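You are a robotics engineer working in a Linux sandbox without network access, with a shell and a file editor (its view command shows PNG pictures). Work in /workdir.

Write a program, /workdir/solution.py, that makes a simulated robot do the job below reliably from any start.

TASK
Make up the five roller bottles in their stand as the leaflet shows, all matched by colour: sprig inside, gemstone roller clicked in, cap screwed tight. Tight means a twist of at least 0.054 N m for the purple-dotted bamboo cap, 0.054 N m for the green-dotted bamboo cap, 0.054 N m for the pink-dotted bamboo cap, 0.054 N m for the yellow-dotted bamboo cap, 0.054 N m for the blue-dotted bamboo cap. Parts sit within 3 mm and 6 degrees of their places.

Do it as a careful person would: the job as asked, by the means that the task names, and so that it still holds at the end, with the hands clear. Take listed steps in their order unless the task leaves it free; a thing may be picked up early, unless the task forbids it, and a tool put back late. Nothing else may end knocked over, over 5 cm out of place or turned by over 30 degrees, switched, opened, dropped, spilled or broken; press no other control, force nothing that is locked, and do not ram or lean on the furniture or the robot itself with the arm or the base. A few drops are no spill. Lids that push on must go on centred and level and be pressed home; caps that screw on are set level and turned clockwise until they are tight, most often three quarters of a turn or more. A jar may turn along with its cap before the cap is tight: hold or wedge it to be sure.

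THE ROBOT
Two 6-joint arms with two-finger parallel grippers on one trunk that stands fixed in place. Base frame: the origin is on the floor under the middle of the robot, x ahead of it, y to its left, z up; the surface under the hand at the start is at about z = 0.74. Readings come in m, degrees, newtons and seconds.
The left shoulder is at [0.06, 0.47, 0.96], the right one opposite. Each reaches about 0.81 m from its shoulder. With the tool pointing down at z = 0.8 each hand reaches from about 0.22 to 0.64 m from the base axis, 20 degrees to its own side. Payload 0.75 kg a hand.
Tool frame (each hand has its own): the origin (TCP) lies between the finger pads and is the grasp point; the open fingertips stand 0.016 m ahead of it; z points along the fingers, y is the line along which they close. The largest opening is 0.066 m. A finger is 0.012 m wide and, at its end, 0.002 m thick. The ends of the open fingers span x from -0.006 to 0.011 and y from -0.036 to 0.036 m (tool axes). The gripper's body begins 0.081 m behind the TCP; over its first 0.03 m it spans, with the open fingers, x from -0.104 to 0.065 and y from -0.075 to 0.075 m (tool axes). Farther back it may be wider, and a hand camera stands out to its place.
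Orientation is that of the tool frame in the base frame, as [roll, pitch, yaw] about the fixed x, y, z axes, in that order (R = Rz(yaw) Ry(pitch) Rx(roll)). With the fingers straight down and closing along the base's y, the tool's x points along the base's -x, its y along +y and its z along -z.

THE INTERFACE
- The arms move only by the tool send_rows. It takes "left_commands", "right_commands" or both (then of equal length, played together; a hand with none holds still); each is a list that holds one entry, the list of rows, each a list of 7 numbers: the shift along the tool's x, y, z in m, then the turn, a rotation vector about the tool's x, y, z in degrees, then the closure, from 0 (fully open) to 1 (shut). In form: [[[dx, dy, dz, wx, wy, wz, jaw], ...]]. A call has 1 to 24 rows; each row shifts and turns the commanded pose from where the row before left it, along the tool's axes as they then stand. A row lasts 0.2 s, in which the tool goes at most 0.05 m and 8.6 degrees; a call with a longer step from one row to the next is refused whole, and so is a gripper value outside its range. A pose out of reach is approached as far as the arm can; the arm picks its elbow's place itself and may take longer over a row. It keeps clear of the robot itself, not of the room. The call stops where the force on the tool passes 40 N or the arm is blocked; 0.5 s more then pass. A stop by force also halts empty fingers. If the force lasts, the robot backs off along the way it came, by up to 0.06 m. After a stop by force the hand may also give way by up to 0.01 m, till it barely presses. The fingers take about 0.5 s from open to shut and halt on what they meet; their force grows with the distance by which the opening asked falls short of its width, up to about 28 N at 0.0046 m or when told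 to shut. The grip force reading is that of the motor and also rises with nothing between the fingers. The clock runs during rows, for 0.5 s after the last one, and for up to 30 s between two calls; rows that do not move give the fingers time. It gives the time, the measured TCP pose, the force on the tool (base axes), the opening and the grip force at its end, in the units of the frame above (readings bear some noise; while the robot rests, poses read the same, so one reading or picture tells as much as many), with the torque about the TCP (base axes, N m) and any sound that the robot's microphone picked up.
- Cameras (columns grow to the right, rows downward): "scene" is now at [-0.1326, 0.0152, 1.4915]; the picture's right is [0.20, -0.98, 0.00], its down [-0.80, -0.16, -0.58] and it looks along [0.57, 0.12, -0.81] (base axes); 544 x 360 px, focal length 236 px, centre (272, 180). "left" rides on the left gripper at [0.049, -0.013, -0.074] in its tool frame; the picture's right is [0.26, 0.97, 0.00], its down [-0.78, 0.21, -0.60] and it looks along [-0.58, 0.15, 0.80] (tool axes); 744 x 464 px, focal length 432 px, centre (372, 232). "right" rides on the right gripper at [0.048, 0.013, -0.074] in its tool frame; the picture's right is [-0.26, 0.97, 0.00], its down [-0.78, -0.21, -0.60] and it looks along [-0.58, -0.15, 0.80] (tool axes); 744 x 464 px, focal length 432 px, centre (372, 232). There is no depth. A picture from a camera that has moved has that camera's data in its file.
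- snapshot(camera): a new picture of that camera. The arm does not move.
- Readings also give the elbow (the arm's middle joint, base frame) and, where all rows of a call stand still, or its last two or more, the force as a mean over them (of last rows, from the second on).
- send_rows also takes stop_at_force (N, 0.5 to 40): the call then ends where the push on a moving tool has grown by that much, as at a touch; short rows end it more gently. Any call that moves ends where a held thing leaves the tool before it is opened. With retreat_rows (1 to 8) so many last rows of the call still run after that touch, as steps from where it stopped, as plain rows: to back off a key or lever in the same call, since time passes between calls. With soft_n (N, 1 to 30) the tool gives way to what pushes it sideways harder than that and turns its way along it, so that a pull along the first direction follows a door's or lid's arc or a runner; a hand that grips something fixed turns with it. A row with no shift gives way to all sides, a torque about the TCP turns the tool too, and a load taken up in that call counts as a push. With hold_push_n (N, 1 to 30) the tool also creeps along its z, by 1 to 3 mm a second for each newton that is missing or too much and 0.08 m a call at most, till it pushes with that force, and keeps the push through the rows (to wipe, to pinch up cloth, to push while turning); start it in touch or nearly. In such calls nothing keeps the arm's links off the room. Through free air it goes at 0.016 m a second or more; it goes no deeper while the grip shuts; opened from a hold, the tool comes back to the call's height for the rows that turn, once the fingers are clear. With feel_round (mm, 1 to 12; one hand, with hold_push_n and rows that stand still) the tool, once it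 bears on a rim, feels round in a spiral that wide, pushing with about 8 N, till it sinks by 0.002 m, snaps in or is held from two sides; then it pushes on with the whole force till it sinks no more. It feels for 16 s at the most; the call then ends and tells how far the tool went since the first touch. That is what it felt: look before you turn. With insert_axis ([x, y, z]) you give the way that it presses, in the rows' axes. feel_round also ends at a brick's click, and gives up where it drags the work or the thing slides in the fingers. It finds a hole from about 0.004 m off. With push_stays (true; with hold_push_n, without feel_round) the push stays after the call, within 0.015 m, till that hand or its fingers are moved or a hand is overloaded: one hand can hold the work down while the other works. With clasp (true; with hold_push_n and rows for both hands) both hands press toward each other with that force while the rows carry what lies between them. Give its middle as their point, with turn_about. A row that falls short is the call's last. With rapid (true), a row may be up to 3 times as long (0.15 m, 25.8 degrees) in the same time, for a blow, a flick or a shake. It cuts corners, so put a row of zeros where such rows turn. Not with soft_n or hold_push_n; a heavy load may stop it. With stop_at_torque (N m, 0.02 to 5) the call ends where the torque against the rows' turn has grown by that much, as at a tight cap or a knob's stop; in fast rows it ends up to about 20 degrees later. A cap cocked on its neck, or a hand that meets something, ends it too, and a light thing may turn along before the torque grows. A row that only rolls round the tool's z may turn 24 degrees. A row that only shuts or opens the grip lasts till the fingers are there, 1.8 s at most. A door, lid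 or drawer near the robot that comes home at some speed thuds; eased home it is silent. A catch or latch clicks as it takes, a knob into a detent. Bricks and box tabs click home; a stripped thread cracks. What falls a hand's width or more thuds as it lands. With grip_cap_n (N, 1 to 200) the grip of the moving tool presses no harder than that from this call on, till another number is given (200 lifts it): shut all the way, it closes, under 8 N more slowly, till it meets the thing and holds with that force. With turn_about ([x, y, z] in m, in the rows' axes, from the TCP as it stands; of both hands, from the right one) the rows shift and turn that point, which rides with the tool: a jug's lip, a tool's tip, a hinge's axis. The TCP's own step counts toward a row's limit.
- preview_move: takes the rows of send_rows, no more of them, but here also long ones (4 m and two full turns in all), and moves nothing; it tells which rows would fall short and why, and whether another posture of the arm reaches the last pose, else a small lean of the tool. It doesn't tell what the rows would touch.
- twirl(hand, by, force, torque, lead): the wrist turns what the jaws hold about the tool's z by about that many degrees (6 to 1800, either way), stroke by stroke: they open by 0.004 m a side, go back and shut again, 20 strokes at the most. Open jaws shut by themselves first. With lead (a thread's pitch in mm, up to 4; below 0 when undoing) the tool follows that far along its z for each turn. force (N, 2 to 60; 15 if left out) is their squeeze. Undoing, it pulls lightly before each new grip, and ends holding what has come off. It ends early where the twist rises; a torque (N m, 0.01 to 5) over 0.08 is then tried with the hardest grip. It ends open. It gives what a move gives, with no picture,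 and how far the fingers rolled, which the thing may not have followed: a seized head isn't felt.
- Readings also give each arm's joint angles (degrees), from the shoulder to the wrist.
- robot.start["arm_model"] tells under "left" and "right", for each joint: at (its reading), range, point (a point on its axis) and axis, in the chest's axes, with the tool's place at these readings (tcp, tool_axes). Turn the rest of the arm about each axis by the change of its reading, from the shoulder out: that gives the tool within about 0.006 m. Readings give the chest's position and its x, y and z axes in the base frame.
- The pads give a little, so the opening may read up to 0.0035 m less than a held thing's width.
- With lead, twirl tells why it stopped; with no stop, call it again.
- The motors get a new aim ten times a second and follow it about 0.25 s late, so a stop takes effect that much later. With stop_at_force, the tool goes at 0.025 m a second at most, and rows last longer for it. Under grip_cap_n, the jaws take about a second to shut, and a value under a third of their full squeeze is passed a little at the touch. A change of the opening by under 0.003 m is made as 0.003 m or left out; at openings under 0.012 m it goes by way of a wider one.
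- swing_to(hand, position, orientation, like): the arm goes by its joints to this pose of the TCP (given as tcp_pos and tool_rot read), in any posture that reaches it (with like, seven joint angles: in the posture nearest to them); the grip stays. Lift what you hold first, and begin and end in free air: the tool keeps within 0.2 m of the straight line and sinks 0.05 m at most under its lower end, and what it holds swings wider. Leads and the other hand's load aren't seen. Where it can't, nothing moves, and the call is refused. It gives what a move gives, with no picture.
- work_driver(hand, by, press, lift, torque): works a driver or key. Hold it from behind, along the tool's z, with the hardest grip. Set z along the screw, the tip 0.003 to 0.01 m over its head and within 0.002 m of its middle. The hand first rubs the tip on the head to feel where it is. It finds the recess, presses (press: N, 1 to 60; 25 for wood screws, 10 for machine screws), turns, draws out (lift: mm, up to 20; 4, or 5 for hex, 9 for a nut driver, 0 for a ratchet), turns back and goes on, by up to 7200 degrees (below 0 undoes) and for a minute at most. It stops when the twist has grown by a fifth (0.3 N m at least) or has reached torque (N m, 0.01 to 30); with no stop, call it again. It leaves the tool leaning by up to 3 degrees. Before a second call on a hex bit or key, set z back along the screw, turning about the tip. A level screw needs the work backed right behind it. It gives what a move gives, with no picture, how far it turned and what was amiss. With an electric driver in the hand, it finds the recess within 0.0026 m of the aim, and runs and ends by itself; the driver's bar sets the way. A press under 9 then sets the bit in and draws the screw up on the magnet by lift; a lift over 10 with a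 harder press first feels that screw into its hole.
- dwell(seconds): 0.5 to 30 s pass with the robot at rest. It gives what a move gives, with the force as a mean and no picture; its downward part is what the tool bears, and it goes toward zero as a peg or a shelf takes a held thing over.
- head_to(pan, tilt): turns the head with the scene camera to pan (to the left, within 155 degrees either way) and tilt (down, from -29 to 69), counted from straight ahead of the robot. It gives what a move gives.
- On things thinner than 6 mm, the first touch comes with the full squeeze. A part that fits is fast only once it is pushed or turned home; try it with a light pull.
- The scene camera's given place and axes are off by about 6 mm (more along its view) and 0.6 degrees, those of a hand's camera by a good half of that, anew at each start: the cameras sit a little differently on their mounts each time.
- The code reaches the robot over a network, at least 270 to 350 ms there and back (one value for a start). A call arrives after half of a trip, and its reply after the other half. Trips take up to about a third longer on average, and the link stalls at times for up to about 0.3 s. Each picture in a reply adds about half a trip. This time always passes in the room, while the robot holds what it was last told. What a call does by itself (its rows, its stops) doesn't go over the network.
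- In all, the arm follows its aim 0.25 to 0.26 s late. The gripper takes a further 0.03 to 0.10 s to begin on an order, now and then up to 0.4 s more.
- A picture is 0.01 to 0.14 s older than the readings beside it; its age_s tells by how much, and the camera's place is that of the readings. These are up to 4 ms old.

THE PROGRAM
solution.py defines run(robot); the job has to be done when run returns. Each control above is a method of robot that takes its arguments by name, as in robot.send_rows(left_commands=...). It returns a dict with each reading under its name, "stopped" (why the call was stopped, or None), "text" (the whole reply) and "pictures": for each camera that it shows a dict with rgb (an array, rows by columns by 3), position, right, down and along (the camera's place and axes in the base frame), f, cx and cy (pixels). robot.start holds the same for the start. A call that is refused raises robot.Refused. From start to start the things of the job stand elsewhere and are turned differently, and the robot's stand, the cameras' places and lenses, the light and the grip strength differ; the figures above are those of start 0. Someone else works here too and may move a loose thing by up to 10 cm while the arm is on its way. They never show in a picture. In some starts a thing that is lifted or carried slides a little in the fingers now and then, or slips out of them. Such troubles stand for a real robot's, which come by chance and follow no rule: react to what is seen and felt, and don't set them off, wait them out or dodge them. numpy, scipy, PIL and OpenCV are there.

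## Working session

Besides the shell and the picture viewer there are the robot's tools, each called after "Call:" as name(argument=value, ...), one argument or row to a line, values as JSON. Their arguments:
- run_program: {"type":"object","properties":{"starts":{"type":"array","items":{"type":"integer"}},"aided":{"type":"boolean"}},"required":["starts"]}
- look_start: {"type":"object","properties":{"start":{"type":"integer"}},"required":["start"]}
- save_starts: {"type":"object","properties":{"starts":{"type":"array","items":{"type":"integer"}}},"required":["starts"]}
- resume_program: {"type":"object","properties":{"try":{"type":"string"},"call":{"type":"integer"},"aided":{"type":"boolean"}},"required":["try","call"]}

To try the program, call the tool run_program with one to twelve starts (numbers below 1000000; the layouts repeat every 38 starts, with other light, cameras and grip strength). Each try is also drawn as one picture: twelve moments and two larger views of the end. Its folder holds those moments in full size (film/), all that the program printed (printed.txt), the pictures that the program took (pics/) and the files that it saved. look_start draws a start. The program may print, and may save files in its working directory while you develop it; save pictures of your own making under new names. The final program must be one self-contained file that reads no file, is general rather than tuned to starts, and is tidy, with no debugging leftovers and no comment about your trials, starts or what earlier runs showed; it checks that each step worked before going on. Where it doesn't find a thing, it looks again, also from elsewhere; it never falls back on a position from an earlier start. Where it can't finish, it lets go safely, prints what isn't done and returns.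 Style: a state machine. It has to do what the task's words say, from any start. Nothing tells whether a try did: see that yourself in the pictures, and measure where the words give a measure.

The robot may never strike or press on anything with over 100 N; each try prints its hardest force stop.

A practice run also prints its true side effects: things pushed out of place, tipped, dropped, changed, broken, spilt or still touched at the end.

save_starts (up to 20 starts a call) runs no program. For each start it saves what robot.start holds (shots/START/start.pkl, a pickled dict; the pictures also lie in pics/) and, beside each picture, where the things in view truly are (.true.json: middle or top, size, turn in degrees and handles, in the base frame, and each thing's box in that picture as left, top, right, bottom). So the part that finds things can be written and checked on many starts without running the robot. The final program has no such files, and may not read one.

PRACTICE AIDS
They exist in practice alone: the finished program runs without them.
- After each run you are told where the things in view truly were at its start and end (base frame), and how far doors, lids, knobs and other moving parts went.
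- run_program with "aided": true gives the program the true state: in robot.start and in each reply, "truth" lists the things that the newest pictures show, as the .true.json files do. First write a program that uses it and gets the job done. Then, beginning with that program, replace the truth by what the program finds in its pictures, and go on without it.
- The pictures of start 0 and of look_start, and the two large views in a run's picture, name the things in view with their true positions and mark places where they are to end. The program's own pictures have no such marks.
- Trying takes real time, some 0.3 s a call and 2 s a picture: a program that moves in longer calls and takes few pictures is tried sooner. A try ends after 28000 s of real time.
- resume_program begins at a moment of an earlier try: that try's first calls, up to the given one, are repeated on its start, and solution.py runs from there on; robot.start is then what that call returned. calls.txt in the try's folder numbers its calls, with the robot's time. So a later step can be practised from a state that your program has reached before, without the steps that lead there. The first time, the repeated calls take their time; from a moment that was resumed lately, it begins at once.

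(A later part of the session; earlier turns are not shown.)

```bash
cd /workdir; wc -l src/*; cat b.sh; cat src/a_kin.py src/b_board.py
```

```text
    94 src/a_kin.py
   234 src/b_board.py
   231 src/c_arm.py
    32 src/d_shape.py
   429 src/e_see.py
   322 src/f_plan.py
   168 src/g_move.py
   414 src/h_job.py
    48 src/x1.py
    24 src/x10.py
    11 src/x11.py
    28 src/x12.py
    18 src/x13.py
    26 src/x14.py
    26 src/x15.py
    16 src/x16.py
    29 src/x17.py
    26 src/x18.py
    44 src/x19.py
    67 src/x2.py
    46 src/x3.py
    36 src/x4.py
    20 src/x5.py
    24 src/x6.py
    21 src/x7.py
    16 src/x8.py
    23 src/x9.py
   110 src/x_rig.py
    94 src/y_dev.py
  2677 total
#!/bin/bash
# dev build: b.sh [checkpoint]
cd /workdir; cat src/[a-h]_*.py src/y_dev.py > solution.py; if [ -n "$1" ]; then echo "RESUME='$1'" >> solution.py; else echo "RESUME=None" >> solution.py; fi
[ -n "$2" ] && cat $2 >> solution.py
python -m pyflakes solution.py 2>/dev/null | grep -v "redefinition\|unused" ; python -c "compile(open('solution.py').read(),'s','exec')"
import collections
import enum
import itertools

import numpy as np
import cv2
from scipy.optimize import minimize
from scipy.spatial.transform import Rotation

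UP = np.array([0.0, 0.0, 1.0])
SHOULDER = {"left": np.array([0.06, 0.47, 0.96]), "right": np.array([0.06, -0.47, 0.96])}
MIRROR = {"left": -1.0, "right": 1.0}
UPPER, FORE, HAND = np.hypot(0.0595, 0.3), 0.3, 0.1998
BEND = np.degrees(np.arctan2(0.0595, 0.3))
LOW = np.array([-175.0, -104.0, 2.0, -175.0, -105.0, -175.0])
HIGH = np.array([175.0, 70.0, 178.0, 175.0, 126.0, 175.0])


def unit(v):
    v = np.asarray(v, float)
    return v / (np.linalg.norm(v) + 1e-12)


def turn(axis, degrees):
    return Rotation.from_rotvec(unit(axis) * np.radians(degrees)).as_matrix()


def rot_y(degrees):
    c, s = np.cos(np.radians(degrees)), np.sin(np.radians(degrees))
    return np.array([[c, 0, s], [0, 1, 0], [-s, 0, c]])


def rot_z(degrees):
    c, s = np.cos(np.radians(degrees)), np.sin(np.radians(degrees))
    return np.array([[c, -s, 0], [s, c, 0], [0, 0, 1]])


def rotvec(R):
    return Rotation.from_matrix(R).as_rotvec(degrees=True)


def from_rotvec(w):
    return Rotation.from_rotvec(w, degrees=True).as_matrix()


def pose(R, p):
    T = np.eye(4)
    T[:3, :3], T[:3, 3] = R, p
    return T


def inverse(T):
    return pose(T[:3, :3].T, -T[:3, :3].T @ T[:3, 3])


def apply(T, p):
    return np.asarray(p) @ T[:3, :3].T + T[:3, 3]


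def forward(side, q):
    s = MIRROR[side]
    R1 = rot_z(s * q[0])
    elbow = SHOULDER[side] + R1 @ rot_y(q[1]) @ [0.0595, 0, 0.3]
    R3 = R1 @ rot_y(q[1] + q[2])
    wrist = elbow + R3[:, 2] * FORE
    R = R3 @ rot_z(s * q[3]) @ rot_y(q[4]) @ rot_z(s * q[5])
    return pose(R, wrist + R[:, 2] * HAND)


def joints_for(side, T):
    """Both wrist postures (elbow up) for a tool pose; empty if it is out of reach."""
    s = MIRROR[side]
    w = T[:3, 3] - T[:3, 2] * HAND - SHOULDER[side]
    d = np.linalg.norm(w)
    c = (d * d - UPPER ** 2 - FORE ** 2) / (2 * UPPER * FORE)
    if abs(c) > 1:
        return []
    knee = np.arccos(c)
    q1 = np.degrees(np.arctan2(w[1], w[0]))
    lean = np.arctan2(np.hypot(w[0], w[1]), w[2]) - np.arctan2(FORE * np.sin(knee), UPPER + FORE * c)
    q2, q3 = np.degrees(lean) - BEND, np.degrees(knee) + BEND
    M = (rot_z(q1) @ rot_y(q2 + q3)).T @ T[:3, :3]
    out = []
    for flip in (1, -1):
        q5 = flip * np.degrees(np.arccos(np.clip(M[2, 2], -1, 1)))
        q4 = np.degrees(np.arctan2(flip * M[1, 2], flip * M[0, 2]))
        q6 = np.degrees(np.arctan2(flip * M[2, 1], -flip * M[2, 0]))
        out.append(np.array([s * q1, q2, q3, s * q4, q5, s * q6]))
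    return out


def tool_axes(heading, lean, roll=0.0):
    """Fingers leaning `lean` degrees from straight down toward `heading`; roll 0 has the camera underneath."""
    return rot_z(heading) @ rot_y(180 - lean) @ rot_z(roll)


# ---------------------------------------------------------------- pictures and the work board
# Places are given in the board's frame: origin in the middle of its top, x away from the robot, y to the left.

BOARD_TOP, TABLE, CELL = 0.749, -0.009, 0.02
BOARD = (np.array([-0.14, -0.32, TABLE]), np.array([0.14, 0.32, 0.0]))
STAND = (np.array([0.008, -0.122, 0.0]), np.array([0.072, 0.122, 0.028]))
SPRIG_STRIP = (np.array([-0.09, 0.116, 0.0]), np.array([-0.06, 0.3, 0.018]))
ROLLER_STRIP = (np.array([-0.09, -0.3, 0.0]), np.array([-0.06, -0.116, 0.012]))


class Picture:
    """A picture with its camera's pose (columns: right, down, along)."""

    def __init__(self, data):
        self.rgb = np.ascontiguousarray(data["rgb"])
        self.f, self.centre = data["f"], np.array([data["cx"], data["cy"]]) - 0.5
        u, _, v = np.linalg.svd(np.array([data["right"], data["down"], data["along"]]).T)
        self.given = self.T = pose(u @ v, data["position"])

    def project(self, points):
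        p = (np.asarray(points) - self.T[:3, 3]) @ self.T[:3, :3]
        return p[..., :2] / np.maximum(p[..., 2:], 1e-3) * self.f + self.centre

    def lines(self, uv):
        d = (np.asarray(uv, float) - self.centre) / self.f
        return np.concatenate([d, np.ones_like(d[..., :1])], -1)

    def rays(self, uv):
        return self.lines(uv) @ self.T[:3, :3].T

    def on_level(self, uv, z):
        d = self.rays(uv)
        return self.T[:3, 3] + d * ((z - self.T[2, 3]) / np.minimum(d[..., 2:], -1e-3))

    def within(self, uv, margin=0):
        h, w = self.rgb.shape[:2]
        return (uv[..., 0] >= margin) & (uv[..., 0] <= w - 1 - margin) & (uv[..., 1] >= margin) & (uv[..., 1] <= h - 1 - margin)


def sample(image, uv):
    """Bilinear values of an image at any array of pixel places."""
    flat = np.asarray(uv, np.float32).reshape(-1, 2)
    n = len(flat)
    flat = np.concatenate([flat, np.zeros((-n % 1024, 2), np.float32)]).reshape(-1, 1024, 2)
    out = cv2.remap(image, flat, None, cv2.INTER_LINEAR, borderMode=cv2.BORDER_REPLICATE)
    return out.reshape((-1,) + image.shape[2:])[:n].reshape(np.shape(uv)[:-1] + image.shape[2:])


def box_hit(origin, rays, box):
    """How far along each ray the box is met (inf where it is missed)."""
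    with np.errstate(divide="ignore", invalid="ignore"):
        a, b = (box[0] - origin) / rays, (box[1] - origin) / rays
    near, far = np.minimum(a, b).max(-1), np.maximum(a, b).min(-1)
    return np.where((near <= far) & (near > 0), near, np.inf)


def blue_mask(rgb):
    s = cv2.GaussianBlur(rgb.astype(np.float32), (0, 0), 1.2) + 3
    return (s[..., 2] > 1.12 * s[..., 0]) & (s[..., 2] > 60) & (s[..., 1] > 1.04 * s[..., 0])


def shows_board(origin, rays):
    """Which rays end on the board's bare top."""
    seen = np.isfinite(box_hit(origin, rays, BOARD))
    for box in (STAND, SPRIG_STRIP, ROLLER_STRIP):
        seen &= ~np.isfinite(box_hit(origin, rays, box))
    return seen


def find_board(picture):
    """The board's pose in the base frame from a head picture, and how well it matched (0 to 1)."""
    step = 0.004
    x, y = np.meshgrid(np.arange(0.05, 0.9, step), np.arange(-0.85, 0.85, step), indexing="ij")
    uv = picture.project(np.stack([x, y, np.full_like(x, BOARD_TOP)], -1))
    s = picture.rgb.astype(np.float32) + 8
    blueness = np.clip(np.log(s[..., 2] / s[..., 0]) / 0.2, -1, 1) * np.clip((s[..., 2] - 50) / 50, 0, 1)
    seen = sample(blueness, uv) * picture.within(uv).astype(np.float32)
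    u, v = np.meshgrid(np.arange(-58, 59) * step, np.arange(-98, 99) * step, indexing="ij")
    best = (-1.0, None)
    for yaw in range(-16, 17, 2):
        p = np.stack([u, v, 0 * u], -1) @ rot_z(yaw)
        eye = np.array([-0.5, 0.0, 0.7])
        model = np.where(shows_board(eye, p - eye), 1.0, -1.0) * ((abs(p[..., 0]) < 0.165) & (abs(p[..., 1]) < 0.345))
        score = cv2.matchTemplate(seen, model.astype(np.float32), cv2.TM_CCORR) / np.abs(model).sum()
        i, j = np.unravel_index(score.argmax(), score.shape)
        if score[i, j] > best[0]:
            best = (float(score[i, j]), pose(rot_z(yaw), [x[i + 58, 0], y[0, j + 98], BOARD_TOP]))
    return best[1], best[0]


def grid_points(picture, blue):
    """Points on the board's pale grid lines, with the lines' normals in the picture."""
    area = cv2.erode(blue.astype(np.uint8), np.ones((9, 9), np.uint8)) > 0
    if area.sum() < 3000:
        return np.zeros((0, 2)), np.zeros((0, 2))
    g = cv2.GaussianBlur(np.log(picture.rgb.astype(np.float32) @ np.float32([0.5, 0.4, 0.1]) + 5), (0, 0), 1.5)
    gx, gy = cv2.Sobel(g, -1, 1, 0, scale=1 / 8), cv2.Sobel(g, -1, 0, 1, scale=1 / 8)
    xx, yy, xy = (cv2.Sobel(g, -1, a, b, scale=1 / 4) for a, b in ((2, 0), (0, 2), (1, 1)))
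    spread = np.hypot((xx - yy) / 2, xy)
    weight = np.clip(spread - (xx + yy) / 2, 0, 0.02) * area
    c, s, total = (cv2.GaussianBlur(a * weight, (0, 0), 2.5) for a in ((yy - xx) / 2, -xy, spread))
    angle = 0.5 * np.arctan2(s, c)
    nx, ny = np.cos(angle), np.sin(angle)
    curve = xx * nx * nx + 2 * xy * nx * ny + yy * ny * ny
    shift = -(gx * nx + gy * ny) / np.minimum(curve, -1e-6)
    ok = area & (curve < -4 * np.median(abs(xy[area]))) & (abs(shift) < 0.55) & (np.hypot(c, s) > 0.75 * total)
    v, u = np.nonzero(ok)
    normals = np.c_[nx[ok], ny[ok]]
    return np.c_[u, v] + normals * shift[ok][:, None], normals


def fit_grid(picture, blue, rough):
    """The camera's pose from the grid, up to whole cells, with its information matrix; None if it isn't clear."""
    uv, normals = grid_points(picture, blue)
    if len(uv) < 300:
        return None
    R, c = picture.T[:3, :3], picture.T[:3, 3].copy()
    d = picture.lines(uv)
    planes = np.cross(d, np.c_[-normals[:, 1], normals[:, 0], 0 * uv[:, 0]])
    planes /= np.linalg.norm(planes, axis=1)[:, None]
    for scale in (0.12, 0.08, 0.05, 0.03, 0.03, 0.02, 0.02) if rough else (None,):
        W = planes @ R.T
        along = (abs(W[:, 1]) < abs(W[:, 0])).astype(int)
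        r = W[np.arange(len(W)), along]
        if scale:
            J, w = np.cross(W, np.eye(3)[along]), 1 / (1 + (r / scale) ** 2) ** 2
            R = from_rotvec(np.degrees(np.linalg.solve(J.T @ (J * w[:, None]) + 1e-3 * np.eye(3), -J.T @ (w * r)))) @ R
    keep = (abs(r) < 0.07) & ((d @ R.T)[:, 2] < -0.25)
    d, k = d[keep], 1 - along[keep]
    i = np.arange(len(d))
    if min((k == 0).sum(), (k == 1).sum()) < 100:
        return None
    if rough:
        D = d @ R.T
        heights = c[2] + np.arange(-0.03, 0.03, 0.0005)
        waves = np.exp(2j * np.pi * heights[:, None] * (D[i, k] / -D[:, 2]) / CELL)
        phases = np.stack([waves[:, k == 0].sum(1), waves[:, k == 1].sum(1)], 1)
        best = abs(phases).sum(1).argmax()
        found = -np.angle(phases[best]) * CELL / 2 / np.pi
        c = np.r_[found + np.round((c[:2] - found) / CELL) * CELL, heights[best]]
    for scale in (5, 4, 3, 3, 2, 2, 1.5, 1, 0.7, 0.5, 0.5):
        D = d @ R.T
        N = np.zeros((len(D), 3))
        N[i, k], N[:, 2] = c[2], np.round((c[k] - c[2] * D[i, k] / D[:, 2]) / CELL) * CELL - c[k]
        pixels = picture.f / np.linalg.norm((N @ R)[:, :2], axis=1)
        J = np.zeros((len(D), 6))
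        J[:, :3], J[i, 3 + k], J[:, 5] = np.cross(D, N), -D[:, 2], D[i, k]
        J *= pixels[:, None]
        r = (N * D).sum(1) * pixels
        w = 1 / (1 + (r / scale) ** 2) ** 2
        H = J.T @ (J * w[:, None])
        step = np.linalg.solve(H + 1e-3 * np.eye(6), -J.T @ (w * r))
        R, c = from_rotvec(np.degrees(step[:3])) @ R, c + step[3:]
    if min((abs(r[k == 0]) < 1).mean(), (abs(r[k == 1]) < 1).mean()) < 0.75:
        return None
    return pose(R, c), H


def whole_cells(picture, blue, T):
    """The shift by whole cells at which the board's outline fits the picture; None if no shift stands out."""
    v, u = np.mgrid[2:picture.rgb.shape[0]:4, 2:picture.rgb.shape[1]:4]
    free = v < 90 + 0.9 * np.maximum(0, 240 - abs(u - 372) * 1.2) + 260 * (abs(u - 372) < 120)
    u, v = u[free], v[free]
    rays = picture.lines(np.c_[u, v]) @ T[:3, :3].T
    shifts = [np.array([i, j, 0]) * CELL for i in range(-2, 3) for j in range(-2, 3)]
    wrong = np.array([(shows_board(T[:3, 3] + s, rays) != blue[v, u]).sum() for s in shifts])
    first, second = np.argsort(wrong)[:2]
    return shifts[first] if wrong[second] - wrong[first] > 60 else None


class Calibration:
    """Where a hand and its camera truly are for given readings: joint offsets, camera mount and arm base."""

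    SPREAD = np.array([2.0] * 6 + [0.4] * 3 + [3.5] * 3 + [0.5, 0.5, 1.0] + [15.0, 15.0, 2.0])
    FLOOR = np.diag(np.r_[np.full(3, np.radians(0.03)), np.full(3, 0.00015)] ** 2)

    def __init__(self, side, board, mount):
        self.side, self.board, self.given_mount = side, board, mount
        self.views, self.errors, self.doubt = [], np.zeros(0), self.SPREAD
        self.use(np.zeros(18))

    def use(self, x):
        self.x, self.offsets = x, x[:6]
        self.mount = pose(np.eye(3), x[9:12] / 1000) @ self.given_mount @ pose(from_rotvec(x[6:9]), np.zeros(3))
        about = SHOULDER[self.side]
        R = from_rotvec(x[12:15])
        self.from_base = inverse(self.board) @ pose(R, about - R @ about + x[15:18] / 1000)
        self.to_base = inverse(self.from_base)
        self.shoulder = apply(self.from_base, about)

    def tool(self, q):
        return self.from_base @ forward(self.side, q + self.offsets)

    def joints(self, T):
        return [q - self.offsets for q in joints_for(self.side, self.to_base @ T)]

    def learn(self, picture, q):
        """Adds what the grid in a picture tells; True if it was of use."""
        blue = blue_mask(picture.rgb)
        rough = len(self.views) < 5
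        picture.T = self.tool(q) @ self.mount
        fit = fit_grid(picture, blue, rough)
        if fit is None:
            return False
        T, H = fit
        if rough:
            shift = whole_cells(picture, blue, T)
            if shift is None:
                return False
            T[:3, 3] += shift
        self.views.append((q, T, np.linalg.cholesky(np.linalg.inv(np.linalg.inv(H) * 2.0 + self.FLOOR)).T))
        self.refit()
        return True

    def misfit(self, x):
        self.use(x)
        seen = np.array([view[1] for view in self.views])
        model = np.array([self.tool(view[0]) for view in self.views]) @ self.mount
        turns = Rotation.from_matrix(model[:, :3, :3] @ seen[:, :3, :3].transpose(0, 2, 1)).as_rotvec()
        return np.einsum("nij,nj->ni", np.array([view[2] for view in self.views]), np.c_[turns, model[:, :3, 3] - seen[:, :3, 3]])

    def refit(self):
        x = self.x.copy()
        for scale in (100.0, 20.0, 6.0, 4.0) if len(self.views) < 8 else (6.0, 4.0):
            r = self.misfit(x)
            J = np.stack([(self.misfit(x + step * 1e-3) - r).ravel() / 1e-3 for step in np.eye(18)], 1)
            w = np.repeat(1 / (1 + (r * r).sum(1) / scale ** 2), 6)
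            prior = 1 / self.SPREAD ** 2
            H = J.T @ (J * w[:, None]) + np.diag(prior)
            x = x - np.linalg.solve(H, J.T @ (w * r.ravel()) + prior * x)
        self.errors = np.linalg.norm(self.misfit(x), axis=1)
        self.doubt = np.sqrt(np.diag(np.linalg.inv(H)))
```

```bash
cd /workdir; cat src/c_arm.py src/d_shape.py
```

```text
# ---------------------------------------------------------------- one arm: readings, friction, moves

OPENING, TOUCH = 0.066, 2.5


def jacobian(side, q):
    """Shift (m) and turn (rad) of the tool for a radian of each joint."""
    s = MIRROR[side]
    R1 = rot_z(s * q[0])
    R3 = R1 @ rot_y(q[1] + q[2])
    R4 = R3 @ rot_z(s * q[3])
    tool_z = (R4 @ rot_y(q[4]))[:, 2]
    elbow = R1 @ rot_y(q[1]) @ [0.0595, 0, 0.3]
    wrist = elbow + R3[:, 2] * FORE
    axes = np.array([s * UP, R1[:, 1], R1[:, 1], s * R3[:, 2], R4[:, 1], s * tool_z])
    levers = wrist + tool_z * HAND - np.array([0 * UP, 0 * UP, elbow, wrist, wrist, wrist])
    return np.vstack([np.cross(axes, levers).T, axes.T])


def gravity_load(q):
    """The arm's weight on each joint, in the direction of its reading (N m, roughly)."""
    upper, fore = np.sin(np.radians(q[1] + BEND)) * UPPER, np.sin(np.radians(q[1] + q[2])) * FORE
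    hand = (rot_y(q[1] + q[2]) @ rot_z(q[3]) @ rot_y(q[4]))[0, 2] * 0.1
    return 9.81 * np.array([0, 2.0 * upper + 1.15 * fore + 0.6 * hand, 1.15 * fore + 0.6 * hand, 0, 0, 0])


def rows_between(a, b, jaw, step=0.045, angle=8.0):
    w, shift = rotvec(a[:3, :3].T @ b[:3, :3]), b[:3, 3] - a[:3, 3]
    n = int(max(1, np.ceil(np.linalg.norm(shift) / step), np.ceil(np.linalg.norm(w) / angle)))
    return [[float(v) for v in (*(shift / n) @ (a[:3, :3] @ from_rotvec(w * i / n)), *(w / n), jaw)] for i in range(n)]


def blend(a, b, t):
    return pose(a[:3, :3] @ from_rotvec(rotvec(a[:3, :3].T @ b[:3, :3]) * t), a[:3, 3] + (b[:3, 3] - a[:3, 3]) * t)


def moved(T, shift):
    return pose(T[:3, :3], T[:3, 3] + shift)


class Trouble(Exception):
    """A step went otherwise than it should."""


class Arm:
    """Soft joints stick until their aim leads them by a dead band; `aim` is the running estimate of that aim."""

    DROOP_PER_LOAD = np.array([0, 0.16, 0.13, 0, 0, 0])
    PLAY, PLAY_PER_LOAD = np.array([0.165, 0.22, 0.19, 0.13, 0.2, 0.18]), np.array([0, 0.085, 0.065, 0, 0, 0])
    STIFFNESS = np.array([1.35, 4.6, 4.0, 0.55, 1.45, 0.17])  # N m a degree

    def __init__(self, rig, side):
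        self.rig, self.side = rig, side
        self.read(rig.robot.start)
        self.mount = inverse(forward(side, self.q)) @ Picture(rig.robot.start["pictures"][side]).given
        self.aim, self.jaw, self.cal = self.q.copy(), 0.0, None

    def settle_on(self, q, T, weight):
        """Joint angles near q that give the pose T."""
        now = forward(self.side, q)
        scale = np.r_[np.full(3, 1 / 5e-5), np.full(3, weight)]
        J = np.radians(jacobian(self.side, q)) * scale[:, None]
        r = np.r_[T[:3, 3] - now[:3, 3], np.radians(rotvec(T[:3, :3] @ now[:3, :3].T))] * scale
        return q + np.linalg.solve(J.T @ J + np.eye(6) / 0.04 ** 2, J.T @ r)

    def read(self, reply):
        s = self.side
        T = pose(Rotation.from_euler("xyz", reply[s + "_tool_rot"], degrees=True).as_matrix(), reply[s + "_tcp_pos"])
        self.q = self.settle_on(np.delete(reply[s + "_joint angles"], 2), T, 1500.0)
        self.width, self.squeeze = reply[s + "_width"], reply[s + "_gripper_force"]
        self.force = np.array(reply.get(s + "_mean force", reply[s + "_ft_force"]), float)
        self.torque = np.array(reply[s + "_ft_torque"], float)

    @property
    def T(self):
        return self.cal.tool(self.q)

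    def joints(self, T, near=None):
        near = self.q if near is None else near
        options = [q for q in self.cal.joints(T) if (q > LOW).all() and (q < HIGH).all()]
        if not options:
            raise Trouble("out of reach")
        return min(options, key=lambda q: abs(q - near).max())

    def lead(self, q, way):
        """How far the aim lies from joints that slide in these directions (0: the middle of the dead band)."""
        load = gravity_load(q)
        return way * (self.PLAY + self.PLAY_PER_LOAD * abs(load)) - self.DROOP_PER_LOAD * load

    def reckon(self, before, lead):
        """After a move that met nothing: joints that slid have the planned lead, the others lie within their band."""
        if self.force[2] < TOUCH:
            slid = (self.q - before) ** 2 / ((self.q - before) ** 2 + 0.12 ** 2)
            gap = slid * lead + (1 - slid) * (self.aim - self.q)
            self.aim = self.q + np.clip(gap, self.lead(self.q, -1), self.lead(self.q, 1))

    def play(self, rows, rest=0, **options):
        rows = rows + [[0.0] * 6 + [self.jaw]] * rest
        for i in range(0, len(rows), 24):
            reply = self.rig.call("send_rows", **{self.side + "_commands": [rows[i:i + 24]]}, **options)
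            if reply["stopped"]:
                self.aim = self.q + self.lead(self.q, 0)
                if "torque" not in reply["stopped"]:
                    raise Trouble(reply["stopped"])
                break
        return reply

    def send(self, aims, step=0.045, **options):
        rows = []
        for aim in aims:
            aim = np.clip(aim, LOW + 0.5, HIGH - 0.5)
            aim[2] = max(aim[2], BEND + 4)
            rows += rows_between(forward(self.side, self.aim), forward(self.side, aim), self.jaw, step)
            self.aim = aim
        return self.play(rows, **options)

    def shift(self, shifts, **options):
        """Shifts the aim by these steps (base axes) without turning it; turning rows are played less exactly."""
        T, rows = forward(self.side, self.aim), []
        for shift in shifts:
            rows += rows_between(T, moved(T, shift), self.jaw)
            T = moved(T, shift)
        self.aim = min(joints_for(self.side, T) or [self.aim], key=lambda q: abs(q - self.aim).max())
        return self.play(rows, **options)

    def open(self, width=OPENING):
        self.jaw = float(np.clip(1 - width / OPENING, 0, 1))
        self.play([], rest=2)

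    def shut(self, force):
        self.jaw = 1.0
        self.play([], rest=3, grip_cap_n=force)

    def swing(self, q):
        """Goes by the joints to these angles; False if the robot finds no way there."""
        aim = np.clip(q + self.lead(q, np.sign(q - self.q)), LOW + 0.5, HIGH - 0.5)
        T = forward(self.side, aim)
        angles = Rotation.from_matrix(T[:3, :3]).as_euler("xyz", degrees=True)
        try:
            reply = self.rig.call("swing_to", hand=self.side, position=T[:3, 3].tolist(), orientation=angles.tolist(), like=np.insert(aim, 2, 0).tolist())
        except self.rig.robot.Refused:
            return False
        self.aim = aim
        if reply["stopped"]:
            self.aim = self.q + self.lead(self.q, 0)
            raise Trouble(reply["stopped"])
        return True

    def bearing_down(self, q, point, force):
        """How far the aim has to lead the joints for a point of the tool to press straight down with that force."""
        lever = forward(self.side, q)[:3, :3] @ point
        return jacobian(self.side, q).T @ np.r_[-force * UP, np.cross(lever, -force * UP)] / self.STIFFNESS

    def press(self, q, point, force):
        return self.send([q + self.lead(q, 0) + self.bearing_down(q, point, force)], rest=2)

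    def bear(self, point, force, **options):
        """Shifts the aim so that a point of the tool that rests on something presses straight down that much harder."""
        J = jacobian(self.side, self.q)
        J = J[:3] + np.cross(J[3:].T, forward(self.side, self.q)[:3, :3] @ point).T
        return self.shift([np.radians(J / self.STIFFNESS) @ J.T @ (-force * UP)], **options)

    def trace(self, path, point=np.zeros(3), force=0.0, **options):
        """Leads the joints through these angles, friction allowed for, pressing down all along if a force is given."""
        before, aims = self.q, []
        lead = self.lead(self.q, 0) if force else self.aim - self.q
        for a, b in zip(path, path[1:]):
            lead = np.where(abs(b - a) > 0.02, self.lead(b, np.sign(b - a)), lead)
            aims.append(b + lead + self.bearing_down(b, point, force))
        reply = self.send(aims, **options)
        if not force:
            self.reckon(before, lead)
        return reply

    def follow(self, poses, **options):
        path = [self.q]
        for T in poses:
            path.append(self.joints(T, path[-1]))
        return self.trace(path, **options)

    def line(self, T, step=0.02, **options):
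        start = self.T
        n = int(max(1, np.ceil(np.linalg.norm(T[:3, 3] - start[:3, 3]) / step), np.ceil(np.linalg.norm(rotvec(start[:3, :3].T @ T[:3, :3])) / 6)))
        return self.follow([blend(start, T, (i + 1) / n) for i in range(n)], **options)

    def glide(self, by, step=0.004, slack=0.0, **options):
        """Moves the tool straight by that much without turning its aim; the height may miss by `slack`."""
        before, q, aim = self.q, self.q, self.aim
        by = self.cal.to_base[:3, :3] @ by
        start, shifts, n = forward(self.side, q)[:3, 3], [], int(np.ceil(np.linalg.norm(by) / step + 1e-6))
        for i in range(n):
            J = np.radians(jacobian(self.side, q))
            per_shift = np.linalg.solve(J.T @ J + 1e-9 * np.eye(6), J.T)[:, :3]
            low, high = np.minimum(self.lead(q, -1), aim - q), np.maximum(self.lead(q, 1), aim - q)
            want, shift = start + by * (i + 1) / n - forward(self.side, q)[:3, 3], np.zeros(3)
            for _ in range(80):
                gap = aim + per_shift @ shift - q
                slide = gap - np.clip(gap, low, high)
                miss = want - J[:3] @ slide
                miss[2] -= np.clip(miss[2], -slack, slack)
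                shift += 0.5 * miss
            q, aim = q + slide, aim + per_shift @ shift
            shifts.append(shift)
        reply = self.shift(shifts, **options)
        self.reckon(before, aim - q)
        return reply

    def place(self, point, goal, across=0.0004, height=0.001, tries=8):
        """Nudges the tool in free air until a point of it (tool axes) is that near the goal."""
        for _ in range(tries):
            miss = goal - apply(self.T, point)
            if np.hypot(*miss[:2]) < across and abs(miss[2]) < height:
                return True
            self.glide(miss, slack=0.6 * height)
        return False

    def look(self):
        picture = Picture(self.rig.call("snapshot", camera=self.side)["pictures"][self.side])
        picture.side, picture.width = self.side, self.width
        picture.q = self.settle_on(self.q, picture.given @ inverse(self.mount), 8000.0)
        self.cal.learn(picture, picture.q)
        return self.placed(picture)

    def placed(self, picture):
        """The picture with its camera where the calibration now has it."""
        picture.tool = self.cal.tool(picture.q)
        picture.T = picture.tool @ self.cal.mount
        picture.hidden = hidden_by_fingers(picture)
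        return picture


# ---------------------------------------------------------------- the hand's shape

def along_edges(corners, spacing):
    """Points along the lines between successive corners."""
    corners = np.asarray(corners, float)
    return np.vstack([np.linspace(a, b, int(np.linalg.norm(b - a) / spacing) + 2)[:-1] for a, b in zip(corners, corners[1:])] + [corners[-1:]])


def box_skin(low, high, spacing):
    axes = [np.linspace(a, b, int((b - a) / spacing) + 2) for a, b in zip(low, high)]
    points = np.stack(np.meshgrid(*axes), -1).reshape(-1, 3)
    return points[((points == low) | (points == high)).any(1)]


FINGER = np.vstack([along_edges(edge, 5.0) for edge in (
    [(-22, 4, -72), (-31, 3, -42), (-1, 0, 16), (9, 0, 16), (17, 2, -25), (27, 3, -38), (27, 4, -52)],
    [(-25, 28, -72), (-31, 28, -42), (-27, 26, -32), (-1, 2, 16), (9, 2, 16), (17, 23, -25), (27, 28, -38), (27, 28, -52), (20, 28, -72)],
    [(4, 2, 16), (-4, 26, -32)])]) / 1000
BODY = np.vstack([box_skin(low, high, 16.0) for low, high in (
    ((-36, -77, -98), (22, 77, -72)), ((22, -77, -100), (33, 77, -95)), ((38, -24, -94), (65, 24, -70)),
    ((-34, -32, -215), (32, 32, -98)), ((-104, -40, -155), (-34, 40, -92)))]) / 1000


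def hand_points(width):
    """Points on the hand, tool axes; the fingers' come first."""
    finger = FINGER + [0, width / 2, 0]
    return np.vstack([finger, finger * [1, -1, 1], BODY])


SKIN = np.r_[np.zeros(2 * len(FINGER)), np.full(len(BODY), 0.005)]
```

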